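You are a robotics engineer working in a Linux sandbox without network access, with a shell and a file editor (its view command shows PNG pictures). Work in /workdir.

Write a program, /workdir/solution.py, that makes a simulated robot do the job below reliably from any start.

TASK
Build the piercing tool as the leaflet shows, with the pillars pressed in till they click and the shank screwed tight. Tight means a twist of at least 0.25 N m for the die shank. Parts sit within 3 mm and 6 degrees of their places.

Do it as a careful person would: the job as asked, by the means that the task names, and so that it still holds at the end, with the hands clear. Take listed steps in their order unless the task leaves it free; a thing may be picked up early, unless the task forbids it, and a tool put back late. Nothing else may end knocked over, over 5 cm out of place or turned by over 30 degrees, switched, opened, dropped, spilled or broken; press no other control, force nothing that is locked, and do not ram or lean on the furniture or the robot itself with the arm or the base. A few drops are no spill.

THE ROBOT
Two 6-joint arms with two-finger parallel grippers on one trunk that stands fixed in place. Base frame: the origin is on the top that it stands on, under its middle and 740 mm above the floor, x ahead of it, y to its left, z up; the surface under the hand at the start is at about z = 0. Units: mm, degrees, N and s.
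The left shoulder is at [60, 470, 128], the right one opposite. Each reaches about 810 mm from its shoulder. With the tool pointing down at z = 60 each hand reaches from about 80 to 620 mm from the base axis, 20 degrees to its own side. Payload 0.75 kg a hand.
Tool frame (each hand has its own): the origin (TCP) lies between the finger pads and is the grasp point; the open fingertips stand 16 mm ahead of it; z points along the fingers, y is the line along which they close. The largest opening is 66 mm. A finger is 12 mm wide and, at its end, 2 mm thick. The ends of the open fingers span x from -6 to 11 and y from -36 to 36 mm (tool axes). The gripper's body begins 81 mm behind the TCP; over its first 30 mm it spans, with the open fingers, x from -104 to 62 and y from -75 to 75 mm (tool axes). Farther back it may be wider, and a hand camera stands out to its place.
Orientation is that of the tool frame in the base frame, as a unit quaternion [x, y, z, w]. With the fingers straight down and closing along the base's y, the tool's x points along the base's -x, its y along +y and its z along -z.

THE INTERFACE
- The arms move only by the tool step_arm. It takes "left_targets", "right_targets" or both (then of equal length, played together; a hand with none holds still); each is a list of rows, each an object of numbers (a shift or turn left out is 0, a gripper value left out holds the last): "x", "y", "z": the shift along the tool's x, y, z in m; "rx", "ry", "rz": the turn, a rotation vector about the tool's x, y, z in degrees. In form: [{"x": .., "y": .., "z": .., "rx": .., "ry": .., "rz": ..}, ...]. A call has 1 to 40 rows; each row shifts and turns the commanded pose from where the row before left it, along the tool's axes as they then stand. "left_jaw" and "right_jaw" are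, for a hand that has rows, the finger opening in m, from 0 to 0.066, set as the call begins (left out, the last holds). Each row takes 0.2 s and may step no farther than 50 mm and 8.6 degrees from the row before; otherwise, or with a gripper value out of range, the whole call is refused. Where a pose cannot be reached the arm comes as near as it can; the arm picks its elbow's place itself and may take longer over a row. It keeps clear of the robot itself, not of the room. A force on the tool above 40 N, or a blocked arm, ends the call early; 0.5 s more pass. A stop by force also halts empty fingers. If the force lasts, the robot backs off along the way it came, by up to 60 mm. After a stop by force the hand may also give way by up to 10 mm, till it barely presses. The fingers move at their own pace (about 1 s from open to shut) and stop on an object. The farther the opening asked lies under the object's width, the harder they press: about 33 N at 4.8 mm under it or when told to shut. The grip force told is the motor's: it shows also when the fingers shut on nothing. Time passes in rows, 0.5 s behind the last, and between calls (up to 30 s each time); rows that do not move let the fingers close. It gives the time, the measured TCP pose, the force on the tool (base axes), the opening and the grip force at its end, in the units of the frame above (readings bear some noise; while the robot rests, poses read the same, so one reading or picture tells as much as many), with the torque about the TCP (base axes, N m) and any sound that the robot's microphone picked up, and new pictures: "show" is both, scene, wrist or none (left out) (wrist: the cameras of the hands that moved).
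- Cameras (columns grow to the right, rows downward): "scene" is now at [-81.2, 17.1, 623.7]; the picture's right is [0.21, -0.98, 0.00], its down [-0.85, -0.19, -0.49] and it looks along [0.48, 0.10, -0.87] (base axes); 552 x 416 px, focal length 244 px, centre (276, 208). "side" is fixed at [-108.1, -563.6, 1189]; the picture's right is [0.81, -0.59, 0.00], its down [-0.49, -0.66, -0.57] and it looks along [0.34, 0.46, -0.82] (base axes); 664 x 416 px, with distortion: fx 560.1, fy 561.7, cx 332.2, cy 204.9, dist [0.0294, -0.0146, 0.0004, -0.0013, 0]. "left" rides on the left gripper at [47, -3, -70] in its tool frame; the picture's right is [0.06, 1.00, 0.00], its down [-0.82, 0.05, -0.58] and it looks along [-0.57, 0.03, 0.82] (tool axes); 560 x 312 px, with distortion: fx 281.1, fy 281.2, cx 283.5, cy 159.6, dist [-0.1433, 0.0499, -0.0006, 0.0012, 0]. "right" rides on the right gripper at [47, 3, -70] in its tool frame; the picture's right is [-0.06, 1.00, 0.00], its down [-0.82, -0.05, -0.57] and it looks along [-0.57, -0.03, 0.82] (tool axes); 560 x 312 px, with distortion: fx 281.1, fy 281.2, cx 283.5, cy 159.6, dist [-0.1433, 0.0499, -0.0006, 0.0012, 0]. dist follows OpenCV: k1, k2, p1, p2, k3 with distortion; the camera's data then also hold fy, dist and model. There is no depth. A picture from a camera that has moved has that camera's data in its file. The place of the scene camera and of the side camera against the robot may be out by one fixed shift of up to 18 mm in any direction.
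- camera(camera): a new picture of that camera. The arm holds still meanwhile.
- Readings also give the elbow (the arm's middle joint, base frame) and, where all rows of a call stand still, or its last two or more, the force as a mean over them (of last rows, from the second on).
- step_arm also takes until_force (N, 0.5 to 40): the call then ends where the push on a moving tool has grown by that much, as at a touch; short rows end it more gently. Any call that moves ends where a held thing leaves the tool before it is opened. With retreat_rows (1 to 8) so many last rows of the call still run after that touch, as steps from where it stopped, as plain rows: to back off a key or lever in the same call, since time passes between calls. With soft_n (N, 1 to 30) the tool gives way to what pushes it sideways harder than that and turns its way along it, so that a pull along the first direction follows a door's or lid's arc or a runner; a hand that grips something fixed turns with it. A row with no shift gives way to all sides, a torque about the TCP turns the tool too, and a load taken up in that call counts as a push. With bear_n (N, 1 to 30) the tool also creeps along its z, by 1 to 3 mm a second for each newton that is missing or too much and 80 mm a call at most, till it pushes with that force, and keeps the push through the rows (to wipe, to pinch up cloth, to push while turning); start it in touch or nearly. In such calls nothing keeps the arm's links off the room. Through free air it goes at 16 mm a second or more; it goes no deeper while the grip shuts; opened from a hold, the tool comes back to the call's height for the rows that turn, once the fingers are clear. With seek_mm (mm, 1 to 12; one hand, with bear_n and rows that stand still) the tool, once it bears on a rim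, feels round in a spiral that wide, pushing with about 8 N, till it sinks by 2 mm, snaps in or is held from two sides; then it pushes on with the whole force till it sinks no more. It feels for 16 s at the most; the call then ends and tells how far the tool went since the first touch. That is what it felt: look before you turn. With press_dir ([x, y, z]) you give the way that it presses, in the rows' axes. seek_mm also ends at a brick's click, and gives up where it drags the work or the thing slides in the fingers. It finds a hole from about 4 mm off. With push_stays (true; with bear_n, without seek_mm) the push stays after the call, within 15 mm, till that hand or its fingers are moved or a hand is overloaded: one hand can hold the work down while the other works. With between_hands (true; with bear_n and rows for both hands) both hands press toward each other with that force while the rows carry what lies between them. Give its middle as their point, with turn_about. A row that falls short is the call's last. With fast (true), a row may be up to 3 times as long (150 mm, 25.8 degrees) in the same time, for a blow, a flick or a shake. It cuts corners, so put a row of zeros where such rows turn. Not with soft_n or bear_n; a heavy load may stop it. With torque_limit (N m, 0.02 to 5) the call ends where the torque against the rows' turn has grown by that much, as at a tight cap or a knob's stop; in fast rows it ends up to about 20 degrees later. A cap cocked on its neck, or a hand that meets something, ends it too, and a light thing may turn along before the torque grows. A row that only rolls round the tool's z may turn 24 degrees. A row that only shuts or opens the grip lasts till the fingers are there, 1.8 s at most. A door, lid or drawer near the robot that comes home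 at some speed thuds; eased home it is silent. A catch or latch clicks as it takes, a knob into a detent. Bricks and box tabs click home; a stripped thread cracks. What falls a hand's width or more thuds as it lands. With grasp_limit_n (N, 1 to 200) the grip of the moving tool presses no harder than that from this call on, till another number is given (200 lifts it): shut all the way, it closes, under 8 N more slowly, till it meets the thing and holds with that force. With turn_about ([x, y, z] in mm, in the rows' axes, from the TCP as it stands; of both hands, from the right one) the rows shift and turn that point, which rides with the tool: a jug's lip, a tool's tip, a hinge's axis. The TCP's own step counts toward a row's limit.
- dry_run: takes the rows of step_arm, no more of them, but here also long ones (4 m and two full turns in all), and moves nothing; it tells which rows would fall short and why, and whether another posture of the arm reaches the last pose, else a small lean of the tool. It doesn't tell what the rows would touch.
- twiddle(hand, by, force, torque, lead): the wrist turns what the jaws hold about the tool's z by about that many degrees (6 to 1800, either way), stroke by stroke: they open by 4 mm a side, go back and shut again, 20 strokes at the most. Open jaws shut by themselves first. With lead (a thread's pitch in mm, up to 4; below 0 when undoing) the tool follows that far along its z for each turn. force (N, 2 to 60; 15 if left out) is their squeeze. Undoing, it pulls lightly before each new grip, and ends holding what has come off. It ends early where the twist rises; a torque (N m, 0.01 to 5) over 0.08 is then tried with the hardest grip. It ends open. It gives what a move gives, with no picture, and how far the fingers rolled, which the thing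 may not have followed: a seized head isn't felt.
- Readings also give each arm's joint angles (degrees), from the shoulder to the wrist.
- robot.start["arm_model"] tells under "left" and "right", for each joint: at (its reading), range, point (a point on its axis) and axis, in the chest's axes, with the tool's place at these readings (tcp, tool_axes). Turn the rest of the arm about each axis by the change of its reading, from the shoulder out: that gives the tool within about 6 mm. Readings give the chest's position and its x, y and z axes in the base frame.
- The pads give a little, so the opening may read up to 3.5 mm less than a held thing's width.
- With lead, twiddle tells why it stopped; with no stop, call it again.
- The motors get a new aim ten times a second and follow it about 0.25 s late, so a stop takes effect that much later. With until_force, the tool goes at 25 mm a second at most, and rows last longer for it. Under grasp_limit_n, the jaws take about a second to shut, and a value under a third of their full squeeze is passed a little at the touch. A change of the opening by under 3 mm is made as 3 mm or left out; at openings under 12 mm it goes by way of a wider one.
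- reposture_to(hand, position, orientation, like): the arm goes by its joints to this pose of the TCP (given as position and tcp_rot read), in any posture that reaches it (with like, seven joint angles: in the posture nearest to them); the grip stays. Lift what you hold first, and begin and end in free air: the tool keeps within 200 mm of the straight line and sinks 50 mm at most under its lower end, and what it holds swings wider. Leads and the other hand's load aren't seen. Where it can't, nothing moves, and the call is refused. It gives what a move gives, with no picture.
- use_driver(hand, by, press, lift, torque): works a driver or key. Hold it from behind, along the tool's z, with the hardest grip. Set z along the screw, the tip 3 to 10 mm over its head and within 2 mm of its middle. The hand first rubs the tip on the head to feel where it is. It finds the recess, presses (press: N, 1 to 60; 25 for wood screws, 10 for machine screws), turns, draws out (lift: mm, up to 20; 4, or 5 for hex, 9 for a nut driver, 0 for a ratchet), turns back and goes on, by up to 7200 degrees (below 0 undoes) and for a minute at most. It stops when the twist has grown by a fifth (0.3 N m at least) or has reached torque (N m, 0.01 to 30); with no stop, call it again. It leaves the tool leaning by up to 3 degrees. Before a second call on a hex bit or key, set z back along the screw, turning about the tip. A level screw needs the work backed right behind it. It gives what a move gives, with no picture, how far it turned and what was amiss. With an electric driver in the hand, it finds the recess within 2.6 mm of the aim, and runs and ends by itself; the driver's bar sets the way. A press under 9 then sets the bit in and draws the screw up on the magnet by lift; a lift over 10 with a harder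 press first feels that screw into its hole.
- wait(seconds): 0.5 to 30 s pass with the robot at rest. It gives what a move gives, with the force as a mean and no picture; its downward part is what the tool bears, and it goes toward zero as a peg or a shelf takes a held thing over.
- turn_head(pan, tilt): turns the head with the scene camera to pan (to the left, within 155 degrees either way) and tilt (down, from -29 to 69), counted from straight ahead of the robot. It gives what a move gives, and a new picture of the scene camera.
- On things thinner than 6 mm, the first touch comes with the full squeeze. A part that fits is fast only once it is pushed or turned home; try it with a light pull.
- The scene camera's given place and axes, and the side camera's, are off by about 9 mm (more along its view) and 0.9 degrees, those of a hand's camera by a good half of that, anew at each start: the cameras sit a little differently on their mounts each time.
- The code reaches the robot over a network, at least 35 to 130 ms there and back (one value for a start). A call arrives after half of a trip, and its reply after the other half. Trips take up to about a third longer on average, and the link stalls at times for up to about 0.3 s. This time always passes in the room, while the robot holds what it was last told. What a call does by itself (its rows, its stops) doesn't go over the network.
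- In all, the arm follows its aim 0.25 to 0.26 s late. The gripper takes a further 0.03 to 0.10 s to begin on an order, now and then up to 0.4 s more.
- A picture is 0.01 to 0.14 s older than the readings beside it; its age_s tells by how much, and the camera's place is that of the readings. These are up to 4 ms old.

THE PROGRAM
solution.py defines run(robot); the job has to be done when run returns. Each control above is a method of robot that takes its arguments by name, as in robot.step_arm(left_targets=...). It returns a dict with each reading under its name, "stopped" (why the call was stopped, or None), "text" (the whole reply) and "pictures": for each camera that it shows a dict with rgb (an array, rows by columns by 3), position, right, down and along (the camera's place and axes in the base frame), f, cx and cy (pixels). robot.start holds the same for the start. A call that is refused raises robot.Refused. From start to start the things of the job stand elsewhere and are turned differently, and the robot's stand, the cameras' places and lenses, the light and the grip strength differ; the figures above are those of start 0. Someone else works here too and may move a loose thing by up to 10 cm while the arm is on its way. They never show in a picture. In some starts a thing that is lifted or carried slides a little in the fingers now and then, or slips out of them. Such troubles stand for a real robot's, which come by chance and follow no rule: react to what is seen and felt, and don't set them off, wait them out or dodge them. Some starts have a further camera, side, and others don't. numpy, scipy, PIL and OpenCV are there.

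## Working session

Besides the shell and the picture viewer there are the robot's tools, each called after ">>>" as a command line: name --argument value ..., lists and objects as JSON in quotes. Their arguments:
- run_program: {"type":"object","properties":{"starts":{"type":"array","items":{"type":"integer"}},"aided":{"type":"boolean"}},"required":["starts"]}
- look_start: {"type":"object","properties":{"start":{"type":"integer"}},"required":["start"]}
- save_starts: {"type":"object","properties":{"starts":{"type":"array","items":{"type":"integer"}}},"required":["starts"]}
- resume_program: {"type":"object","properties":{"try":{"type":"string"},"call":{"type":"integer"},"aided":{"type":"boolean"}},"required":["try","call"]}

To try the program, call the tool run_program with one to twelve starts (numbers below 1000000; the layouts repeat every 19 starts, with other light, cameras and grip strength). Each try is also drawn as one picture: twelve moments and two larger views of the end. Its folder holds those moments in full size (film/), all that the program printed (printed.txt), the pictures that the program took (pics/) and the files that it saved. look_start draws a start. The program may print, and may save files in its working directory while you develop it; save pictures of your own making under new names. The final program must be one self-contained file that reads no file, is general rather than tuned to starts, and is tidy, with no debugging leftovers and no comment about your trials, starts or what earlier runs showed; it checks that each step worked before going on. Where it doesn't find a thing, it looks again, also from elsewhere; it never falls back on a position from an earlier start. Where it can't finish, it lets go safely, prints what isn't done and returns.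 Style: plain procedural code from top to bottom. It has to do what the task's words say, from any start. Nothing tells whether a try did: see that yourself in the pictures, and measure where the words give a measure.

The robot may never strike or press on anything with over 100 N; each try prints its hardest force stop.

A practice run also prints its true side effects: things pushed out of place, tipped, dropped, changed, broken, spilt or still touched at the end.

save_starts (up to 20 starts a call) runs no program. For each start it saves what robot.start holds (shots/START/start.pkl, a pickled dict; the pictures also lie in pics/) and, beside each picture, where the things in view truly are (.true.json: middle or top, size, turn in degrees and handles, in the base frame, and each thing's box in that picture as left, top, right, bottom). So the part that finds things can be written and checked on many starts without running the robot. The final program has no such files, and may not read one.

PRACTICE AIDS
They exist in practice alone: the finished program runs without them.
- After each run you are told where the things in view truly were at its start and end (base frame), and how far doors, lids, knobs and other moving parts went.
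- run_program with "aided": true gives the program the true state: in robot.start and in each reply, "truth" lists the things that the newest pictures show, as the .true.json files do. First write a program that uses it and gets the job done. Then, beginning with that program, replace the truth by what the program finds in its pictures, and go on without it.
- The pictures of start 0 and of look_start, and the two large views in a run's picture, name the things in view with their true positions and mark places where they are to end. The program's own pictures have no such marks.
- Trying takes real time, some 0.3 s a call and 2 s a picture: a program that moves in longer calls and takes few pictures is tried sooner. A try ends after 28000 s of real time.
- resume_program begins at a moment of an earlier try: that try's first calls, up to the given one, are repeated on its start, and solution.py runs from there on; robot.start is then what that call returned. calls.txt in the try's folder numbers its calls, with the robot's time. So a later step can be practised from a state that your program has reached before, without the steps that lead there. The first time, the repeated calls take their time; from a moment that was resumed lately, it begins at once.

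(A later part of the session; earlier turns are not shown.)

```bash
cd /workdir; ls; wc -l src/*.py; cat dev/build.sh; cat src/a_base.py
```

```text
__pycache__
dev
pics
runs
shots
solution.py
src
start0
v
  333 src/a_base.py
  291 src/b_see.py
  191 src/c_move.py
  191 src/d_plan.py
  276 src/e_hands.py
  100 src/f_job.py
   27 src/t1.py
   20 src/t2.py
  111 src/z_dbg.py
 1540 total
#!/bin/bash
# usage: build.sh files...   (names in src without .py)
cd /workdir/src; for f in "$@"; do cat $f.py; done > /workdir/solution.py; python -m py_compile /workdir/solution.py
"""Builds the piercing tool with two soft, loosely calibrated arms.

Every hand picture is matched against edge models of the parts. One Kalman
filter turns these matches into the parts' poses and the arms' own errors.
Lengths are in mm and angles in degrees; poses are 4 x 4 matrices.
"""
import cv2
import numpy as np
from scipy.spatial.transform import Rotation

X, Y, Z = 0, 1, 2
BOTH = (1, -1)


class Record:
    """A plain bundle of named values."""

    def __init__(self, **values):
        self.__dict__.update(values)


class Trouble(Exception):
    """A step did not work out."""


world = Record()


# ---------------------------------------------------------------- poses

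def shift(x=0.0, y=0.0, z=0.0):
    pose = np.zeros(np.broadcast(x, y, z).shape + (4, 4)) + np.eye(4)
    pose[..., X, 3], pose[..., Y, 3], pose[..., Z, 3] = x, y, z
    return pose


def about(axis, degrees):
    angle = np.radians(degrees)
    i, j = (axis + 1) % 3, (axis + 2) % 3
    pose = np.zeros(np.shape(angle) + (4, 4)) + np.eye(4)
    pose[..., i, i] = pose[..., j, j] = np.cos(angle)
    pose[..., j, i], pose[..., i, j] = np.sin(angle), -np.sin(angle)
    return pose


def twist(step):
    """The pose for a shift followed by a rotation vector."""
    pose = shift(*step[:3])
    pose[:3, :3] = cv2.Rodrigues(np.radians(np.array(step[3:], float)))[0]
    return pose


def between(a, b):
    """The twist, in the axes of pose a, that leads to pose b."""
    pose = inverse(a) @ b
    return np.r_[pose[:3, 3], Rotation.from_matrix(pose[:3, :3]).as_rotvec(degrees=True)]


def inverse(pose):
    return np.linalg.inv(pose)


def carry(pose, points):
    return np.asarray(points) @ np.swapaxes(pose[..., :3, :3], -1, -2) + pose[..., None, :3, 3]


def adjoint(pose):
    """Restates a small twist of a frame in the axes in which `pose` gives it."""
    turn, place = pose[:3, :3], pose[:3, 3]
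    lever = np.radians(np.cross(place, turn.T).T)
    return np.block([[turn, lever], [np.zeros((3, 3)), turn]])


def length(vectors):
    return np.linalg.norm(vectors, axis=-1)


def heading(pose):
    return np.degrees(np.arctan2(pose[..., Y, X], pose[..., X, X]))


def lean(pose):
    return np.degrees(np.arccos(np.clip(pose[..., Z, Z], -1, 1)))


# ---------------------------------------------------------------- the parts

def slab(half_x, half_y, low, high, corner=0.0):
    return Record(round=False, half=np.array([half_x, half_y]),
                  low=low, high=high, corner=corner)


def rod(radius, low, high, top_bevel=0.0, foot_bevel=0.0):
    return Record(round=True, radius=radius, low=low, high=high,
                  top_bevel=top_bevel, foot_bevel=foot_bevel)


def pair(x, y, radius, z):
    return [(side * x, side * y, radius, z) for side in BOTH]


def kind(solids, holes, width=0.0, tips=0.0, mass=0.0):
    """`width` is what the fingers grip, `tips` how far above the foot they end."""
    return Record(solids=solids, holes=holes, width=width, tips=tips, mass=mass,
                  height=max(solid.high for solid in solids),
                  round=all(solid.round for solid in solids),
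                  radius=max(s.radius if s.round else length(s.half) for s in solids))


KINDS = {
    'shoe': kind([slab(92, 42, 0, 24, 8)], pair(64, 0, 9.3, 24) + pair(32, 12, 5.3, 24)),
    'rack': kind([slab(68, 42, 0, 22, 4)],
                 [(x, side * 23, radius, 22) for side in BOTH
                  for x, radius in ((0, 6.0), (48, 10.0), (-48, 4.7))]),
    'dowel': kind([rod(5, 0, 50, 1.2, 1.2)], [], 10, 29, 0.03),
    'block': kind([slab(42, 25, 0, 16, 3)], pair(15, 0, 8.4, 16) + pair(32, 12, 5.5, 16),
                  50, 3, 0.45),
    'button': kind([rod(8, 0, 22, 1.3, 1.3)], [(0, 0, 4.3, 22)], 16, 15.5, 0.03),
    'bridge': kind([slab(42, 25, 8, 16.5, 3)],
                   pair(15, 0, 4.6, 16.5) + pair(32, 12, 5.4, 16.5), 50, 3, 0.25),
    'pillar': kind([rod(9, 0, 100, 2.9, 1.5)], [], 18, 42, 0.2),
    'spring': kind([rod(15.2, 0, 40)], [(0, 0, 9.5, 40)], 30, 16, 0.04),
    'bush': kind([rod(16, 0, 4.2), rod(12.3, 4.2, 23, 1.2)], [(0, 0, 9.4, 23)], 25, 7, 0.05),
    'plate': kind([slab(83, 25, 0, 12, 5), rod(5, 12, 34, 1)],
                  pair(64, 0, 13.1, 12) + pair(15, 0, 4.45, 12), 50, 2, 0.5),
    'punch': kind([rod(3.9, 0, 30), rod(6.4, 30, 38)], [], 13, 31, 0.02),
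    'shank': kind([rod(22.5, 0, 8), rod(13, 8, 42, 2)], [], 45, 1.5, 0.2),
}
PARTS = (['shoe', 'rack', 'block', 'bridge', 'plate', 'shank']
         + ['dowel', 'button', 'pillar', 'spring', 'bush', 'punch'] * 2)


# ---------------------------------------------------------------- the arms

UPPER_ARM, FOREARM, HAND = 305.85, 300.0, 199.7
GRIP_POINT = np.array([3.5, 0, 11])
LOWEST = np.array([-170, -85, 15, -100, 15, -168])
HIGHEST = np.array([170, 78, 150, 100, 120, 168])
STIFFNESS = np.array([43, 265, 227, 10.4, 37, 10.4])   # N m per radian

# An arm's errors: joint zeros, mounting, tool, a part that varies from place
# to place, sag under its own weight, and the lengths of its two long links.
ZERO, BASE, TOOL, LOCAL, FLEX, LINK = (slice(*ends) for ends in (
    (0, 6), (6, 12), (12, 18), (18, 24), (24, 27), (27, 29)))
ARM_DOUBT = np.array([1.2, 1.2, 1.2, 3, 1.5, 1.5] + [4] * 3 + [0.5] * 3 + [0.8] * 3 + [0.3] * 3
                     + [0.6] * 3 + [0.15, 0.15, 0.4] + [0.6, 2, 2] + [2, 2])


def forward(angles, links=(0, 0)):
    """The hand's pose from the shoulder. Elbow angles count from straight."""
    waist, shoulder, elbow, roll, pitch, spin = np.moveaxis(angles, -1, 0)
    return (about(Z, waist) @ about(Y, shoulder) @ shift(z=UPPER_ARM + links[0])
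            @ about(Y, elbow) @ shift(z=FOREARM + links[1])
            @ about(Z, roll) @ about(Y, pitch) @ about(Z, spin) @ shift(z=HAND))


def backward(pose, links=(0, 0)):
    """Joint angles for a pose from the shoulder; too far off, the elbow is straight."""
    upper, fore = UPPER_ARM + links[0], FOREARM + links[1]
    x, y, z = np.moveaxis(pose[..., :3, 3] - HAND * pose[..., :3, Z], -1, 0)
    elbow = np.arccos(np.clip((x * x + y * y + z * z - upper ** 2 - fore ** 2)
                              / (2 * upper * fore), -1, 1))
    shoulder = (np.arctan2(np.hypot(x, y), z)
                - np.arctan2(fore * np.sin(elbow), upper + fore * np.cos(elbow)))
    waist = np.arctan2(y, x)
    wrist = about(Y, -np.degrees(shoulder + elbow)) @ about(Z, -np.degrees(waist)) @ pose
    return np.degrees(np.stack([waist, shoulder, elbow,
                                np.arctan2(wrist[..., Y, Z], wrist[..., X, Z]),
                                np.arccos(np.clip(wrist[..., Z, Z], -1, 1)),
                                np.arctan2(wrist[..., Z, Y], -wrist[..., Z, X])], -1))


def weights(angles, load=0.0):
    """The weight of the arm and its load as a moment on each joint, in kg m."""
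    _, shoulder, elbow, roll, pitch, _ = np.radians(np.moveaxis(angles, -1, 0))
    fore = shoulder + elbow
    hand = (0.072 + 0.21 * load) * (np.sin(fore) * np.cos(pitch)
                                    + np.cos(fore) * np.sin(pitch) * np.cos(roll))
    on_elbow = (0.375 + 0.3 * load) * np.sin(fore) + hand
    on_shoulder = (0.667 + 0.306 * load) * np.sin(shoulder) + on_elbow
    none = 0 * hand
    return np.stack([none, on_shoulder, on_elbow, none, hand, none], -1)


def sag(errors, angles, load):
    flex = np.zeros(6)
    flex[[1, 2, 4]] = errors[FLEX]
    return errors[ZERO] + flex * weights(angles, load)


def hand_pose(arm, angles=None, errors=None):
    """Where the hand truly is at these readings of the motors."""
    angles = arm.angles if angles is None else angles
    errors = arm.errors if errors is None else errors
    true = angles
    for _ in range(3):
        true = angles + sag(errors, true, arm.load)
    return (arm.shoulder @ twist(errors[BASE]) @ forward(true, errors[LINK])
            @ twist(errors[TOOL] + errors[LOCAL]))


def angles_for(arm, poses):
    """The readings of the motors at which the hand truly has these poses."""
    errors = arm.errors
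    true = backward(inverse(arm.shoulder @ twist(errors[BASE])) @ poses
                    @ inverse(twist(errors[TOOL] + errors[LOCAL])), errors[LINK])
    return true - sag(errors, true, arm.load)


def within_reach(angles, spare=0.0):
    return ((angles > LOWEST + spare) & (angles < HIGHEST - spare)).all(-1)


# ---------------------------------------------------------------- the filter

def set_up(robot):
    world.robot = robot
    world.random = np.random.default_rng(0)
    world.arms, world.parts, world.clutter, world.sounds = [], [], [], []
    size = len(ARM_DOUBT)
    for number, name in enumerate(('left', 'right')):
        world.arms.append(Record(
            name=name, side=BOTH[number], shoulder=shift(60, 470 * BOTH[number], 128),
            slot=np.arange(size) + number * size, errors=np.zeros(size), last_look=None,
            held=None, load=0.0, play=np.zeros((6, 2)),
            play_doubt=np.tile(np.diag([0.06, 0.01]), (6, 1, 1))))
    for number, name in enumerate(PARTS):
        world.parts.append(Record(name=name, kind=KINDS[name], pose=None, on=None, place=None,
                                  slot=np.arange(6) + 2 * size + 6 * number))
    world.shoe, world.rack = world.parts[:2]
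    world.doubt = np.diag(np.r_[ARM_DOUBT, ARM_DOUBT, np.ones(6 * len(PARTS))] ** 2)
    take_in(robot.start)
    for arm in world.arms:
        reading = arm.shoulder @ forward(arm.angles)
        arm.camera = inverse(reading) @ camera_pose(robot.start['pictures'][arm.name])


def take_in(reply):
    world.reply = reply
    world.sounds += reply.get('heard', '').replace(',', ' ').split()
    for arm in world.arms:
        pose = shift(*reply[arm.name + '_position'])
        pose[:3, :3] = Rotation.from_quat(reply[arm.name + '_tcp_rot']).as_matrix()
        arm.angles = backward(inverse(arm.shoulder) @ pose)
        arm.opening = reply[arm.name + '_grip_width']
        arm.force = np.array(reply.get(arm.name + '_mean force', reply[arm.name + '_wrist_force']))
        arm.torque = np.array(reply[arm.name + '_moment'])


def pose_of(thing):
    """The pose of a part or a hand in the base frame; None stands for the table."""
    if thing is None:
        return np.eye(4)
    return hand_pose(thing) if thing in world.arms else pose_of(thing.on) @ thing.pose


def slope_of(thing):
    """How the filter's state moves a part or a hand, as a twist in its own axes."""
    slope = np.zeros((6, len(world.doubt)))
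    if thing in world.arms:
        pose = hand_pose(thing)
        for index, step in zip(thing.slot, 0.01 * np.eye(len(thing.slot))):
            slope[:, index] = between(pose, hand_pose(thing, errors=thing.errors + step)) / 0.01
    elif thing is not None:
        slope = adjoint(inverse(thing.pose)) @ slope_of(thing.on)
        slope[:, thing.slot] += np.eye(6)
    return slope


def placed_parts():
    return [part for part in world.parts if part.pose is not None]


def put(part, on, pose, doubt):
    """Forgets what was known of a part and gives it a new pose on its carrier."""
    part.on, part.pose = on, pose
    world.doubt[part.slot] = world.doubt[:, part.slot] = 0
    loosen(part, doubt)


def loosen(part, doubt):
    world.doubt[part.slot, part.slot] += np.square(doubt)


def lay(part, pose, doubt):
    """Notes that a part stands upright on the table."""
    put(part, None, shift(*pose[:2, 3]) @ about(Z, heading(pose)),
        [doubt, doubt, 0.05, 0.03, 0.03, 0.1 if part.kind.round else doubt])


def slip_spread(part, pivot, slide):
    """The covariance of a held part that turns between the pads and slides down along them."""
    turns = (adjoint(inverse(part.pose) @ shift(*GRIP_POINT))
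             * [slide / 4, 0.05, slide / 4, pivot / 6, pivot, pivot / 6])
    return turns @ turns.T + np.diag([0, 0, slide ** 2, 0, 0, 0])


def may_have_slipped(part, pivot, slide):
    world.doubt[np.ix_(part.slot, part.slot)] += slip_spread(part, pivot, slide)


def hand_over(part, carrier):
    """From now on the part moves with another carrier; it stays where it is."""
    pose = inverse(pose_of(carrier)) @ pose_of(part)
    change = np.eye(len(world.doubt))
    change[part.slot] = slope_of(part) - adjoint(inverse(pose)) @ slope_of(carrier)
    world.doubt = change @ world.doubt @ change.T
    part.on, part.pose = carrier, pose


def learn(slope, before, found, after):
    """Takes in that a twist with covariance `before` was `found` with covariance `after`."""
    gain = np.linalg.solve(before, slope @ world.doubt).T
    step = gain @ found
    world.doubt -= gain @ (before - after) @ gain.T
    world.doubt = (world.doubt + world.doubt.T) / 2
    for arm in world.arms:
        arm.errors = arm.errors + step[arm.slot]
    for part in placed_parts():
        part.pose = part.pose @ twist(step[part.slot])


def forget_local_error(arm):
    """An arm's local error fades with the way that it has gone."""
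    if arm.last_look is not None:
        way = length((arm.angles - arm.last_look) / [25, 25, 40, 50, 50, 90])
        keep, slot = np.exp(-way), arm.slot[LOCAL]
        arm.errors[LOCAL] *= keep
        world.doubt[slot] *= keep
        world.doubt[:, slot] *= keep
        world.doubt[slot, slot] += (1 - keep ** 2) * ARM_DOUBT[LOCAL] ** 2
    arm.last_look = arm.angles
```

```bash
cd /workdir; cat src/b_see.py
```

```text
# ---------------------------------------------------------------- edges in pictures

def camera_pose(picture):
    pose = shift(*picture['position'])
    axes = np.array([picture['right'], picture['down'], picture['along']]).T
    pose[:3, :3] = Rotation.from_matrix(axes).as_matrix()
    return pose


def make_view(picture):
    image = cv2.GaussianBlur(picture['rgb'].astype(np.float32), (0, 0), 0.6) + 12
    return Record(image=image, free=np.ones(image.shape[:2], np.uint8), ridges=None,
                  focus=np.array([picture['f'], picture.get('fy', picture['f'])]),
                  centre=np.array([picture['cx'], picture['cy']]),
                  lens=np.array(picture.get('dist', np.zeros(5))))


def project(view, points):
    """Pixels of points that are given in the camera's axes."""
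    depth = np.maximum(points[..., Z], 5)
    x, y = points[..., X] / depth, points[..., Y] / depth
    k1, k2, p1, p2, _ = view.lens
    r = np.minimum(x * x + y * y, 3)
    bend = 1 + r * (k1 + k2 * r)
    return np.stack([x * bend + 2 * p1 * x * y + p2 * (r + 2 * x * x),
                     y * bend + 2 * p2 * x * y + p1 * (r + 2 * y * y)], -1) * view.focus + view.centre


def sample(image, pixels):
    pixels = pixels.astype(np.float32)
    return cv2.remap(image, pixels[..., 0], pixels[..., 1], cv2.INTER_LINEAR,
                     borderMode=cv2.BORDER_REPLICATE)


def in_sight(view, pixels):
    size = np.array(view.free.shape[::-1])
    at = np.clip(pixels, 0, size - 1).round().astype(int)
    return ((pixels > 3) & (pixels < size - 4)).all(-1) & (view.free[at[..., 1], at[..., 0]] > 0)


def ring(x, y, radius, z, count=24):
    """Points of an edge, each with its direction."""
    angle = (np.arange(count) + 0.5) * 2 * np.pi / count
    cos, sin, none = np.cos(angle), np.sin(angle), np.zeros(count)
    return np.c_[x + radius * cos, y + radius * sin, z + none, -sin, cos, none]


def line(a, b):
    a, way = np.array(a, float), np.subtract(b, a)
    count = int(np.clip(2 * np.sqrt(length(way)), 4, 22))
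    steps = (np.arange(count)[:, None] + 0.5) / count
    return np.c_[a + steps * way, np.tile(way / length(way), (count, 1))]


def edges_of(shape, eye):
    """The edges of a part, and its outline as seen from `eye`."""
    edges = [ring(*hole) for hole in shape.holes]
    for solid in shape.solids:
        if solid.round:
            top, foot = solid.high - solid.top_bevel, solid.low + solid.foot_bevel
            edges += [ring(0, 0, solid.radius, top), ring(0, 0, solid.radius, foot)]
            if solid.top_bevel:
                edges.append(ring(0, 0, solid.radius - solid.top_bevel, solid.high))
            spread = np.arccos(min(1, solid.radius / length(eye[:2])))
            for side in BOTH:
                angle = np.arctan2(eye[Y], eye[X]) + side * spread
                x, y = solid.radius * np.cos(angle), solid.radius * np.sin(angle)
                edges.append(line((x, y, foot), (x, y, top)))
        else:
            (x, y), corner = solid.half, solid.corner
            for z in (solid.low, solid.high):
                for side in BOTH:
                    edges += [line((corner - x, side * y, z), (x - corner, side * y, z)),
                              line((side * x, corner - y, z), (side * x, y - corner, z))]
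    return np.vstack(edges)


def hidden_by(shape, points, eye, grow):
    """Whether the part lies between the eye and each point (both in its axes)."""
    rays = eye - points
    rays[abs(rays) < 1e-9] = 1e-9
    hidden = np.zeros(len(points), bool)
    for solid in shape.solids:
        if solid.round:
            bounds = [(Z, solid.low + 0.8 * solid.foot_bevel, solid.high - 0.8 * solid.top_bevel)]
        else:
            bounds = [(Z, solid.low, solid.high)] + [(a, -solid.half[a], solid.half[a]) for a in (X, Y)]
        enter, leave = 0.0, 1.0
        for axis, low, high in bounds:
            ends = (np.array([[low - grow], [high + grow]]) - points[:, axis]) / rays[:, axis]
            enter, leave = np.maximum(enter, ends.min(0)), np.minimum(leave, ends.max(0))
        hit = enter < leave
        if solid.round:
            at, way = points[:, :2], rays[:, :2]
            nearest = np.clip(-(at * way).sum(1) / (way * way).sum(1), enter, leave)
            hit &= length(at + nearest[:, None] * way) < solid.radius + grow
        hidden |= hit
    return hidden


def visible_edges(view, shape, pose, others):
    """Edge points that the camera sees. Poses are in the camera's axes."""
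    eye = inverse(pose)[:3, 3]
    edges = edges_of(shape, eye)
    edges = edges[~hidden_by(shape, edges[:, :3], eye, -0.25)]
    points = carry(pose, edges[:, :3])
    seen = (points[:, Z] > 20) & in_sight(view, project(view, points))
    for other, other_pose in others:
        if seen.any():
            into = inverse(other_pose)
            seen[seen] = ~hidden_by(other, carry(into, points[seen]), into[:3, 3], -0.1)
    return edges[seen]


def in_picture(view, edges, pose):
    """Pixels and normals of edge points, and how a twist of the pose moves them."""
    points = edges[:, :3]
    nudges = ([points, points + 0.01 * edges[:, 3:]] + [points + 0.01 * axis for axis in np.eye(3)]
              + [points + np.radians(0.01) * np.cross(axis, points) for axis in np.eye(3)])
    pixels = project(view, carry(pose, np.array(nudges)))
    moves = (pixels[1:] - pixels[0]) / 0.01
    normals = moves[0][:, ::-1] * [1, -1] / (length(moves[0])[:, None] + 1e-9)
    return pixels[0], normals, moves[1:]


def contrast(change):
    """The strength of a change in colour; a change of hue counts more than one of light."""
    grey = change.mean(-1)
    return np.sqrt(grey ** 2 + 6 * np.square(change - grey[..., None]).mean(-1))


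def nearest_edges(view, pixels, normals, blur):
    """How far along each normal the picture has an edge, and how clear it is."""
    reach = np.ceil(2.5 * blur) + 1
    steps = np.arange(-reach, reach + 0.1, 0.5)
    colours = sample(view.image, pixels[:, None] + steps[:, None] * normals[:, None])
    middle = len(steps) // 2
    light = colours[:, middle - 4:middle + 5].mean(1)[:, None]
    ridge = contrast((colours[:, 2:] - colours[:, :-2]) / light)
    before, here, after, steps = ridge[:, :-2], ridge[:, 1:-1], ridge[:, 2:], steps[2:-2]
    score = ((here >= after) & (here > before)) * np.minimum(here, 0.12)
    score = score * np.exp(-0.5 * (steps / (1.3 * blur)) ** 2)
    best = np.arange(len(pixels)), score.argmax(1)
    bend = np.minimum(before[best] - 2 * here[best] + after[best], -1e-9)
    offsets = steps[best[1]] + 0.25 * np.clip((before[best] - after[best]) / bend, -1, 1)
    return offsets, (score[best] > 0) * np.clip((here[best] - 0.012) / 0.06, 0, 1)


def ridges_of(view):
    """Maps of edge strength, one for each of eight directions."""
    if view.ridges is None:
        light = np.log(view.image)
        across, down = (cv2.Sobel(light, cv2.CV_32F, *order) / 8 for order in ((1, 0), (0, 1)))
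        maps = [contrast(across * np.float32(np.cos(a)) + down * np.float32(np.sin(a)))
                for a in np.arange(8) * np.pi / 8]
        view.ridges = np.array([cv2.GaussianBlur(np.minimum(m, 0.07) / 0.07 * view.free, (0, 0), 1.0)
                                for m in maps])
    return view.ridges


def rough_fit(view, edges, pose, doubt):
    """The best of a narrowing cloud of twists drawn from the covariance `doubt`."""
    pixels, normals, moves = in_picture(view, edges, pose)
    ridges = ridges_of(view)
    way = np.round(np.arctan2(normals[:, 1], normals[:, 0]) * 8 / np.pi).astype(int) % 8
    root = np.linalg.cholesky(doubt)
    cloud = np.zeros((1, 6))
    for spread, count in ((1.3, 2400), (0.35, 40), (0.12, 30), (0.04, 20)):
        cloud = np.repeat(cloud, count, 0)
        cloud += spread * world.random.standard_normal(cloud.shape)
        at = pixels + np.tensordot(cloud @ root.T, moves, 1)
        at = np.clip(at, 0, np.array(view.free.shape[::-1]) - 1).round().astype(int)
        score = ridges[way, at[..., 1], at[..., 0]].mean(1) - 0.003 * np.square(cloud).sum(1)
        cloud = cloud[np.argsort(-score)[:20]]
    return root @ cloud[0]


def fine_fit(view, edges, pose, doubt, step, blurs):
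    """Pulls the edges onto the picture's: the twist, its covariance and the share that fit."""
    prior = np.linalg.inv(doubt)
    for blur in blurs:
        pixels, normals, moves = in_picture(view, edges, pose @ twist(step))
        offsets, clear = nearest_edges(view, pixels, normals, blur)
        slope = (moves * normals).sum(-1).T
        change = np.zeros(6)
        for _ in range(4):
            miss = offsets - slope @ change
            weight = clear / (1 + (miss / (0.6 * blur)) ** 2) ** 2 / (0.9 * blur) ** 2
            known = slope.T @ (weight[:, None] * slope) + prior
            change = np.linalg.solve(known, slope.T @ (weight * offsets) - prior @ step)
        step = step + change
    return step, np.linalg.inv(known), float(np.mean(clear * (abs(miss) < 0.9)))


def fit_part(view, shape, pose, doubt, others):
    """Finds a part near its expected pose in the camera's axes; None if too little shows."""
    edges = visible_edges(view, shape, pose, others)
    if len(edges) < 16:
        return None
    moves = in_picture(view, edges, pose)[2]
    spread = np.sqrt(np.einsum('inp,ij,jnp->', moves, doubt, moves) / len(edges) / 2)
    step, blurs = np.zeros(6), (2, 1.5, 1, 1)
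    if spread > 1.5:
        step = rough_fit(view, edges, pose, doubt)
        step = fine_fit(view, edges, pose, doubt, step, (3, 2, 1.5) if spread > 6 else (1.5,))[0]
        edges, blurs = visible_edges(view, shape, pose @ twist(step), others), (1.5, 1, 1)
        if len(edges) < 16:
            return None
    step, after, share = fine_fit(view, edges, pose, doubt, step, blurs)
    return Record(step=step, after=after, share=share, count=len(edges), spread=spread,
                  surprise=np.sqrt(step @ np.linalg.solve(doubt, step)))


# ---------------------------------------------------------------- the hand cameras

# Corners of a finger, from its inner face: tip, far edge and outer edge.
TIP_NEAR, TIP_FAR, TIP_OUTER = (8.4, 0, 14.8), (-1.4, 0, 14.8), (8.4, 2.3, 14.8)
FAR_EDGE, OUTER_EDGE = (-14.25, 3.55, -21.2), (14.8, 15.2, -16.2)
PAD_X, TIP_Z = 3.0, 15.5
FIT_NOISE = np.diag(np.square([0.12, 0.12, 0.2, 0.12, 0.12, 0.06]))


def on_finger(points, side, opening):
    return (np.array(points, float) + [0, opening / 2, 0]) * [1, side, 1]


def find_fingers(arm, picture):
    """Finds the camera's true place on the hand from the fingers' dark outline."""
    view = make_view(picture)
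    outline = ((TIP_NEAR, TIP_FAR), (TIP_FAR, FAR_EDGE), (OUTER_EDGE, TIP_OUTER))
    edges = np.vstack([line(*on_finger(ends, side, arm.opening)[::-side])
                       for side in BOTH for ends in outline])
    pose = inverse(arm.camera)
    normals = in_picture(view, edges, pose)[1]
    trials = np.mgrid[-12:12.1, -12:12.1, -24:24.1:1.5].reshape(3, -1).T
    pixels = project(view, carry(pose, edges[:, :3]) + trials[:, None])
    light = cv2.GaussianBlur(np.log(view.image.mean(2)), (0, 0), 2)
    rise = sample(light, pixels + 1.5 * normals) - sample(light, pixels - 1.5 * normals)
    pose = shift(*trials[np.clip(rise, -0.1, 0.5).mean(1).argmax()]) @ pose
    doubt = np.diag(np.square([5, 5, 5, 0.3, 0.3, 0.3]))
    step, _, share = fine_fit(view, edges, pose, doubt, np.zeros(6), (3, 2, 1.5, 1, 1))
    return inverse(pose @ twist(step)), share


def hand_view(arm, picture):
    """A hand camera's view, with the fingers masked out."""
    view = make_view(picture)
    outline = [(-23, 6, -45), FAR_EDGE, TIP_FAR, TIP_NEAR, TIP_OUTER, OUTER_EDGE,
               (14.8, 45, -16.2), (14.8, 110, -16.2), (-70, 160, -45), (-70, 6, -65)]
    for side in BOTH:
        pixels = project(view, carry(inverse(arm.camera), on_finger(outline, side, arm.opening)))
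        cv2.fillPoly(view.free, [pixels.round().astype(np.int32)], 0)
    view.free = cv2.erode(view.free, np.ones((5, 5), np.uint8))
    return view


def study(arm, view):
    """Matches all parts that should be in view, and notes for each how well it fits."""
    forget_local_error(arm)
    hand_slope = slope_of(arm)
    for part in world.parts:
        part.fit = None
    for part in sorted(placed_parts(), key=lambda p: (p.on is not arm, -p.kind.radius)):
        into = inverse(hand_pose(arm) @ arm.camera)
        pose = into @ pose_of(part)
        if len(visible_edges(view, part.kind, pose, [])) < 16:
            continue
        others = [(other.kind, into @ pose_of(other)) for other in placed_parts() if other is not part]
        slope = slope_of(part) - adjoint(inverse(arm.camera @ pose)) @ hand_slope
        doubt = slope @ world.doubt @ slope.T + FIT_NOISE
        if part is arm.held:
            wide = fit_part(view, part.kind, pose, doubt + slip_spread(part, 7, 3), others)
            if is_good(wide) and wide.step @ np.linalg.solve(doubt + wide.after, wide.step) > 3.5 ** 2:
                may_have_slipped(part, 7, 3)
                doubt = doubt + slip_spread(part, 7, 3)
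        part.fit = fit_part(view, part.kind, pose, doubt, others)
        if is_good(part.fit):
            learn(slope, doubt, part.fit.step, part.fit.after)


def is_good(fit):
    return fit is not None and fit.share > 0.42 and fit.surprise < 6


def look(arm):
    send(arm, [arm.aim], show='wrist')
    view = hand_view(arm, world.reply['pictures'][arm.name])
    study(arm, view)
    return view
```

```bash
cd /workdir; cat src/c_move.py src/d_plan.py
```

```text
# ---------------------------------------------------------------- moving an arm

ROW_KEYS = ('x', 'y', 'z', 'rx', 'ry', 'rz')


def compliance(angles):
    """How many degrees each joint gives for each newton on the TCP, by base axis."""
    places = forward(np.vstack([angles, angles + 0.01 * np.eye(6)]))[:, :3, 3]
    levers = np.degrees(places[1:] - places[0]) / 0.01 / 1000
    return np.degrees(levers / STIFFNESS[:, None])


def dead_band(arm, angles):
    """A joint rests while its aim leads it by `middle` plus or minus `half`."""
    middle = (arm.play[:, 0] - weights(angles) * [0, 1.3, 1.3, 0, 2.0, 0]
              + compliance(angles)[:, Z] * 9.81 * arm.load)
    half = (arm.play[:, 1] + [0.26, 0.3, 0.3, 0.12, 0.08, 0.3]
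            + abs(weights(angles, arm.load)) * [0, 0.55, 0, 0, 0, 0])
    return middle, np.maximum(half, 0.03)


def learn_dead_band(arm, miss, sides, way):
    """Corrects the dead band of each joint that slid by what it fell short of its goal."""
    drift = np.diag([0.015 + 0.1 * way, 0.004 + 0.01 * way]) ** 2
    for joint, scatter in enumerate([0.06, 0.09, 0.15, 0.18, 0.2, 0.2]):
        doubt = arm.play_doubt[joint] + drift
        if abs(sides[joint]) == 1:
            slope = np.array([1, sides[joint]])
            gain = doubt @ slope / (slope @ doubt @ slope + scatter ** 2)
            arm.play[joint] += gain * np.clip(miss[joint], -0.8, 0.8)
            doubt = doubt - np.outer(gain, slope @ doubt)
        arm.play_doubt[joint] = doubt


def take_aim(arm):
    """Gives the arm a known aim that holds it where it is."""
    arm.aim, arm.pushing = arm.angles + dead_band(arm, arm.angles)[0], 0
    pose = arm.shoulder @ forward(arm.aim)
    take_in(world.robot.reposture_to(
        hand=arm.name, position=pose[:3, 3].tolist(), like=list(world.reply[arm.name + '_joint angles']),
        orientation=Rotation.from_matrix(pose[:3, :3]).as_quat().tolist()))


def send(arm, aims, jaw=None, **options):
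    """Plays joint aims as rows. Returns False if the robot stopped short."""
    rows, last = [], arm.aim
    for aim in aims:
        step = between(forward(last), forward(aim))
        count = int(max(length(step[:3]) / 42, length(step[3:]) / 7.8)) + 1
        poses = forward(np.linspace(last, aim, count + 1))
        rows += [dict(zip(ROW_KEYS, (between(a, b) / [1000, 1000, 1000, 1, 1, 1]).tolist()))
                 for a, b in zip(poses, poses[1:])]
        last = aim
    if jaw is not None:
        options[arm.name + '_jaw'] = float(np.clip(jaw, 0, 66)) / 1000
    for first in range(0, len(rows), 40):
        take_in(world.robot.step_arm(**{arm.name + '_targets': rows[first:first + 40]}, **options))
        if world.reply['stopped'] or any('out of reach' in key for key in world.reply):
            take_aim(arm)
            return False
    arm.aim = last
    return True


def drive(arm, path, jaw=None, rest=1, push=None, shake=0.0):
    """Leads the joints through a path of readings, ahead of their friction.

    `push` is a downward force to build up; with it the hand is taken to be in touch.
    `shake` swings the wrist's aim round by so many degrees, which frees a part that binds.
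    """
    middle, half = dead_band(arm, arm.angles)
    sides = np.clip((arm.aim - arm.angles - middle - arm.pushing) / half, -1, 1)
    start, last, aims = arm.angles, arm.angles, []
    for row, angles in enumerate(path, 1):
        middle, half = dead_band(arm, angles)
        arm.pushing = -compliance(angles)[:, Z] * (push or 0) * min(1, 3 * row / len(path))
        sides = np.clip(sides + (angles - last) / [0.03, 0.06, 0.05, 0.1, 0.1, 0.15], -1, 1)
        leads = np.clip(sides + 2 * arm.pushing / half, -1, 1)
        swing = shake * min(1, row / 2, (len(path) - row) / 3) * np.exp(1.3j * row)
        aims.append(angles + middle + half * leads + arm.pushing + [0, 0, 0, 1.2 * swing.real, swing.imag, 0])
        last = angles
    done = send(arm, aims + aims[-1:] * rest, jaw)
    if done and push is None:
        learn_dead_band(arm, last - arm.angles, sides, min(1, length(last - start) / 20))
    return done


def relax(arm, jaw=None, rows=2):
    """Takes all strain off the joints, so that the hand stays where it is."""
    arm.pushing = 0
    send(arm, [arm.angles + dead_band(arm, arm.angles)[0]] * rows, jaw)


def eased(count):
    """Shares of a way that begin and end slowly."""
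    share = np.arange(1, count + 1) / count
    return share * share * (3 - 2 * share)


def glide(arm, goal, pace=12.0, rows=2, **options):
    """Moves the hand, or the foot of what it holds, along a line by about `pace` mm a row."""
    centre = np.eye(4) if arm.held is None else arm.held.pose
    start = hand_pose(arm) @ centre
    way = between(start, goal @ centre)
    count = int(max(length(way[:3]) / pace, length(way[3:]) / 4.5)) + rows
    path = angles_for(arm, np.array([start @ twist(way * share) for share in eased(count)]) @ inverse(centre))
    if not within_reach(path[-1], -4):
        raise Trouble(f'the {arm.name} hand cannot reach')
    return drive(arm, path, **options)


def lenient(arm, goal, point):
    """The goal for `point` on the hand, without turns too small for the wrist to make."""
    turn = between(goal, hand_pose(arm))[3:]
    return goal @ shift(*point) @ twist(np.r_[0, 0, 0, np.clip(turn, -0.3, 0.3)]) @ shift(*-point)


def settle(arm, goal, point, within, tries=4):
    """Corrects the hand till `point` on it is level with its goal or right above it."""
    for _ in range(tries):
        miss = (carry(goal, [point]) - carry(hand_pose(arm), [point]))[0]
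        if length(miss * [1, 1, within / 2]) < within and length(between(goal, hand_pose(arm))[3:]) < 1:
            return
        glide(arm, lenient(arm, goal, point), pace=3)


def raised(arm, pose, height):
    """Joint angles with the hand at least that high, drawn in if it has to be."""
    pose = shift(z=max(0, height - pose[Z, 3])) @ pose
    wrist = pose[:3, 3] - HAND * pose[:3, Z] - arm.shoulder[:3, 3]
    reach = np.sqrt(max(588 ** 2 - wrist[Z] ** 2, 1))
    if height and length(wrist[:2]) > reach:
        pose = shift(*wrist[:2] * (reach / length(wrist[:2]) - 1)) @ pose
    return angles_for(arm, pose)


def true_poses(arm, angles):
    return hand_pose(arm, np.asarray(angles))


def route(arm, goal, opening):
    """The lowest way through joint space that keeps clear of everything."""
    start, end = hand_pose(arm), angles_for(arm, goal)
    things = obstacles()
    points, pads = hand_points(arm, opening)
    ends = np.array([start, goal])
    tight = np.minimum(clearance(ends, points, pads, things), 3) - 1.5
    best = None
    for height in (0, 70, 100, 130, 160, 190, 220, 260, 300):
        corners = [arm.angles] + [raised(arm, pose, height) for pose in ends if pose[Z, 3] < height - 5] + [end]
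        if not within_reach(np.array(corners[1:]), -4).all():
            continue
        path = np.vstack([np.linspace(a, b, 3 + int(abs(b - a).max() / 1.5))
                          for a, b in zip(corners, corners[1:])])
        poses = true_poses(arm, path)
        gone = np.r_[0, np.cumsum(length(np.diff(carry(poses, [(0, 0, 0), (60, 0, 0)]), axis=0)).max(1))]
        wanted = np.minimum(np.minimum(tight[0] + 0.3 * gone, tight[1] + 0.3 * (gone[-1] - gone)), 20)
        spare = (clearance(poses, points, pads, things) - wanted).min()
        if best is None or spare > best[0]:
            best = spare, corners
        if spare >= 0:
            break
    if best is None or best[0] < -12:
        raise Trouble(f'the {arm.name} hand has no free way')
    return best[1]


def travel(arm, goal, jaw=None):
    """Takes the hand to a pose through free air."""
    corners = route(arm, goal, max(arm.opening, jaw or 0))
    path = []
    for a, b in zip(corners, corners[1:]):
        way = between(*true_poses(arm, [a, b]))
        count = int(max(length(way[:3]) / 24, abs(b - a)[:5].max() / 4, abs(b - a)[5] / 5, length(way[3:]) / 5))
        path += [a + share * (b - a) for share in eased(count + 3)]
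    if not drive(arm, path, jaw, rest=3):
        raise Trouble(f'the {arm.name} arm was stopped on its way')


def over(arm, x, y, z, tilt=0.0, turn=0.0):
    """A hand pose that faces away from the shoulder, the fingers tilted outward."""
    facing = np.degrees(np.arctan2(y - arm.shoulder[Y, 3], x - arm.shoulder[X, 3]))
    return shift(x, y, z) @ about(Z, facing + turn) @ about(Y, 180 - tilt)


def park(arm):
    goal = over(arm, 320, 430 * arm.side, 260)
    if length(goal[:3, 3] - hand_pose(arm)[:3, 3]) > 30:
        travel(arm, goal)


# ---------------------------------------------------------------- keeping clear

def grid(xs, ys, zs):
    return np.stack(np.meshgrid(xs, ys, zs), -1).reshape(-1, 3).astype(float)


def finger_points():
    """Points on one finger, from its inner face."""
    points = []
    for z in (15.5, 12, 8, 4, 0, -6, -13, -21, -30, -40, -52, -66):
        back = 15.5 - z
        xs = np.linspace(-1.4 - 0.36 * back, 8.4 + 0.2 * back, 3 + int(back > 6) + int(back > 30))
        points.append(grid(xs, np.linspace(0, 2.3 + 0.44 * back, 2 + int(back > 30)), [z]))
    return np.vstack(points)


FINGER = finger_points()
BODY = np.vstack([grid(np.linspace(-35, 35, 6), np.linspace(-75, 75, 11), [-81]),
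                  grid(np.linspace(-104, -48, 5), np.linspace(-32, 32, 5), [-81]),
                  grid([44, 62], [-14, 0, 14], [-81, -62]),
                  grid([-110, 62], [-32, 32], [-115, -150]),
                  grid([-35, 35], [-75, 75], [-115]),
                  grid([-45, 45], [-45, 45], [-170, -220])])


def surface_of(shape):
    points = []
    for solid in shape.solids:
        for z in np.linspace(solid.low, solid.high, 2 + int((solid.high - solid.low) / 20)):
            if solid.round:
                points.append(ring(0, 0, solid.radius, z, 10)[:, :3])
            else:
                points.append(grid(*(np.linspace(-h, h, 2 + int(h / 6)) for h in solid.half), [z]))
    return np.vstack(points)


def hand_points(arm, opening):
    """Points on the hand and on what it holds, and the extra room that each needs."""
    points = [BODY] + [on_finger(FINGER, side, opening) for side in BOTH]
    if arm is not None and arm.held is not None:
        points.append(carry(arm.held.pose, surface_of(arm.held.kind)))
    points = np.vstack(points)
    return points, np.where(np.arange(len(points)) < len(BODY), 5.0, 0.0)


def obstacles(without=None):
    return world.clutter + [(part.kind, pose_of(part)) for part in placed_parts()
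                            if part.on not in world.arms and part is not without]


def clearance(poses, points, pads, things):
    """For each pose, the least distance of its points to the things and the table."""
    at = carry(poses, points)
    room = at[..., Z].copy()
    for shape, pose in things:
        middle = carry(pose, [(0, 0, shape.height / 2)])[0]
        near = length(poses[..., :3, 3] - middle) < np.hypot(shape.radius, shape.height / 2) + 230
        if not near.any():
            continue
        local = carry(inverse(pose), at[near])
        for solid in shape.solids:
            if solid.round:
                aside = np.hypot(local[..., X], local[..., Y]) - solid.radius
            else:
                x, y = abs(local[..., X]) - solid.half[X], abs(local[..., Y]) - solid.half[Y]
                aside = np.hypot(np.maximum(x, 0), np.maximum(y, 0)) + np.minimum(np.maximum(x, y), 0)
            above = np.maximum(solid.low - local[..., Z], local[..., Z] - solid.high)
            gap = np.hypot(np.maximum(aside, 0), np.maximum(above, 0)) + np.minimum(np.maximum(aside, above), 0)
            room[near] = np.minimum(room[near], gap)
    return (room - pads).min(-1)


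# ---------------------------------------------------------------- choosing a grip

TILTS = (0, 8, 16, 24, 32)
DETOUR = 3.0


def grip_pose(tips, tilt, yaw):
    """The hand's pose on an upright part, its lowest corner `tips` above the foot."""
    angle = np.radians(tilt)
    height = tips + 4.5 * np.cos(angle) + 4.9 * abs(np.sin(angle))
    return about(Z, yaw) @ shift(z=height) @ about(Y, 180 - tilt) @ shift(*-GRIP_POINT)


def yaws_of(shape):
    return np.arange(0, 360, 15.0) if shape.round else np.array([0.0, 180.0])


def strain(arm, poses, opening, rise, back, things):
    """How awkward each hand pose is, with room to rise and to back off; inf if it cannot be."""
    cost = np.full(len(poses), np.inf)
    stages = np.array([shift(z=rise * share) @ poses for share in (0, 0.3, 0.65, 1)]
                      + [poses @ shift(z=-back * share) for share in (0.3, 1)])
    angles = angles_for(arm, stages)
    able = within_reach(angles, 3).all(0)
    if able.any():
        points, pads = hand_points(None, opening)
        room = clearance(stages[:, able], points, pads, things).min(0)
        angles = angles[:, able]
        cost[able] = (np.where(room > 0.8, 3 / np.maximum(room, 0.8), np.inf)
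                      + np.square(np.maximum(0, 32 - angles[..., 2].min(0)) / 12)
                      + np.square(np.maximum(0, angles[..., 2].max(0) - 125) / 12)
                      + np.square(angles[0, :, 5] / 130) + np.square(angles[0, :, 3] / 50))
    return cost


def strains(part, pose, tips, opening, rise, back):
    """For each arm and tilt, the strain of each yaw of a grip on the part at a pose."""
    things, yaws = obstacles(part), yaws_of(part.kind)
    return {(arm, tilt): strain(arm, pose @ grip_pose(tips, tilt, yaws), opening, rise, back, things)
            for arm in world.arms for tilt in TILTS}


def ways_to_take(part, pose, rise):
    """For each arm and tilt, the least strain of taking the part, and the yaw for it."""
    shape = part.kind
    table = strains(part, pose, shape.tips, min(66, shape.width + 14), rise, shape.height - shape.tips + 12)
    return {way: (costs.min(), yaws_of(shape)[costs.argmin()], 0) for way, costs in table.items()}


def ways_to_fit(part, pose, rise):
    """Likewise for fitting it; a round part needs room to swing by 45 degrees as well."""
    shape, ways = part.kind, {}
    for way, costs in strains(part, pose, shape.tips, shape.width + 6, rise, 25).items():
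        swing = 45 if shape.round else 0
        spans = np.mean([np.roll(costs, -step) for step in range(1 + swing // 15)], 0)
        ways[way] = spans.min(), yaws_of(shape)[spans.argmin()], swing
    return ways


def best_move(part, taking, giving, toll):
    """The best way to take a part and put it elsewhere; `toll` weighs the hand's tilt."""
    costs = {way: taking[way][0] + giving[way][0] + toll * (way[1] / 16) ** 2 for way in taking}
    arm, tilt = way = min(costs, key=costs.get)
    (_, yaw, _), (_, new_yaw, swing) = taking[way], giving[way]
    return Record(part=part, arm=arm, grip=grip_pose(part.kind.tips, tilt, yaw), turn=new_yaw - yaw,
                  swing=swing, cost=costs[way], tilt=tilt)


def free_places(part):
    """Places on the table with room for a part, those that both arms reach best first."""
    places = shift(*grid(np.arange(70, 430, 20), np.arange(-240, 241, 20), [0]).T)
    if not part.kind.round:
        places = np.vstack([places @ about(Z, yaw) for yaw in (0, 45, 90, 135)])
    points = surface_of(part.kind)
    room = clearance(shift(z=30) @ places, points, 0, [(shape, shift(z=30) @ pose) for shape, pose in obstacles(part)])
    far = np.max([length(places[:, :2, 3] - arm.shoulder[:2, 3]) for arm in world.arms], 0)
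    order = np.argsort(far - 3 * room)
    chosen = []
    for place in places[order][room[order] > 14]:
        if len(chosen) < 8 and all(length(place[:2, 3] - other[:2, 3]) > 35 for other in chosen):
            chosen.append(place)
    return chosen


def plan_move(part, spot, rise):
    """The move that takes a part to its spot, or first to where the other hand gets it better."""
    taking = ways_to_take(part, pose_of(part), rise_of(part))
    giving = ways_to_fit(part, pose_of(spot), rise)
    best = best_move(part, taking, giving, 1)
    best.spot, best.total = spot, best.cost
    ideal = min(way[0] + (tilt / 16) ** 2 for (_, tilt), way in giving.items())
    if best.cost > ideal + DETOUR + 1:
        for place in free_places(part):
            there = ways_to_take(part, place, 15)
            move = best_move(part, taking, there, 0.3)
            move.spot = Record(on=None, pose=place)
            move.total = DETOUR + 0.3 * move.cost + best_move(part, there, giving, 1).cost
            if move.total < best.total:
                best = move
    return best


def rise_of(part):
    """How far a part has to be lifted to be free."""
    return 26 if part.name in ('dowel', 'pillar') else 15


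def view_pose(arm, point, turn):
    """A free pose from which the hand's camera sees a point at a slant, or None."""
    points, pads = hand_points(arm, 66)
    things = obstacles()
    for ahead in (45, 70, 100, 130):
        for tilt in (8, 20, 32):
            pose = over(arm, *point, tilt, turn) @ shift(x=0.84 * ahead + 12, z=-ahead)
            if (within_reach(angles_for(arm, pose), 6)
                    and clearance(pose[None], points, pads, things)[0] > 15):
                return pose
    return None
```

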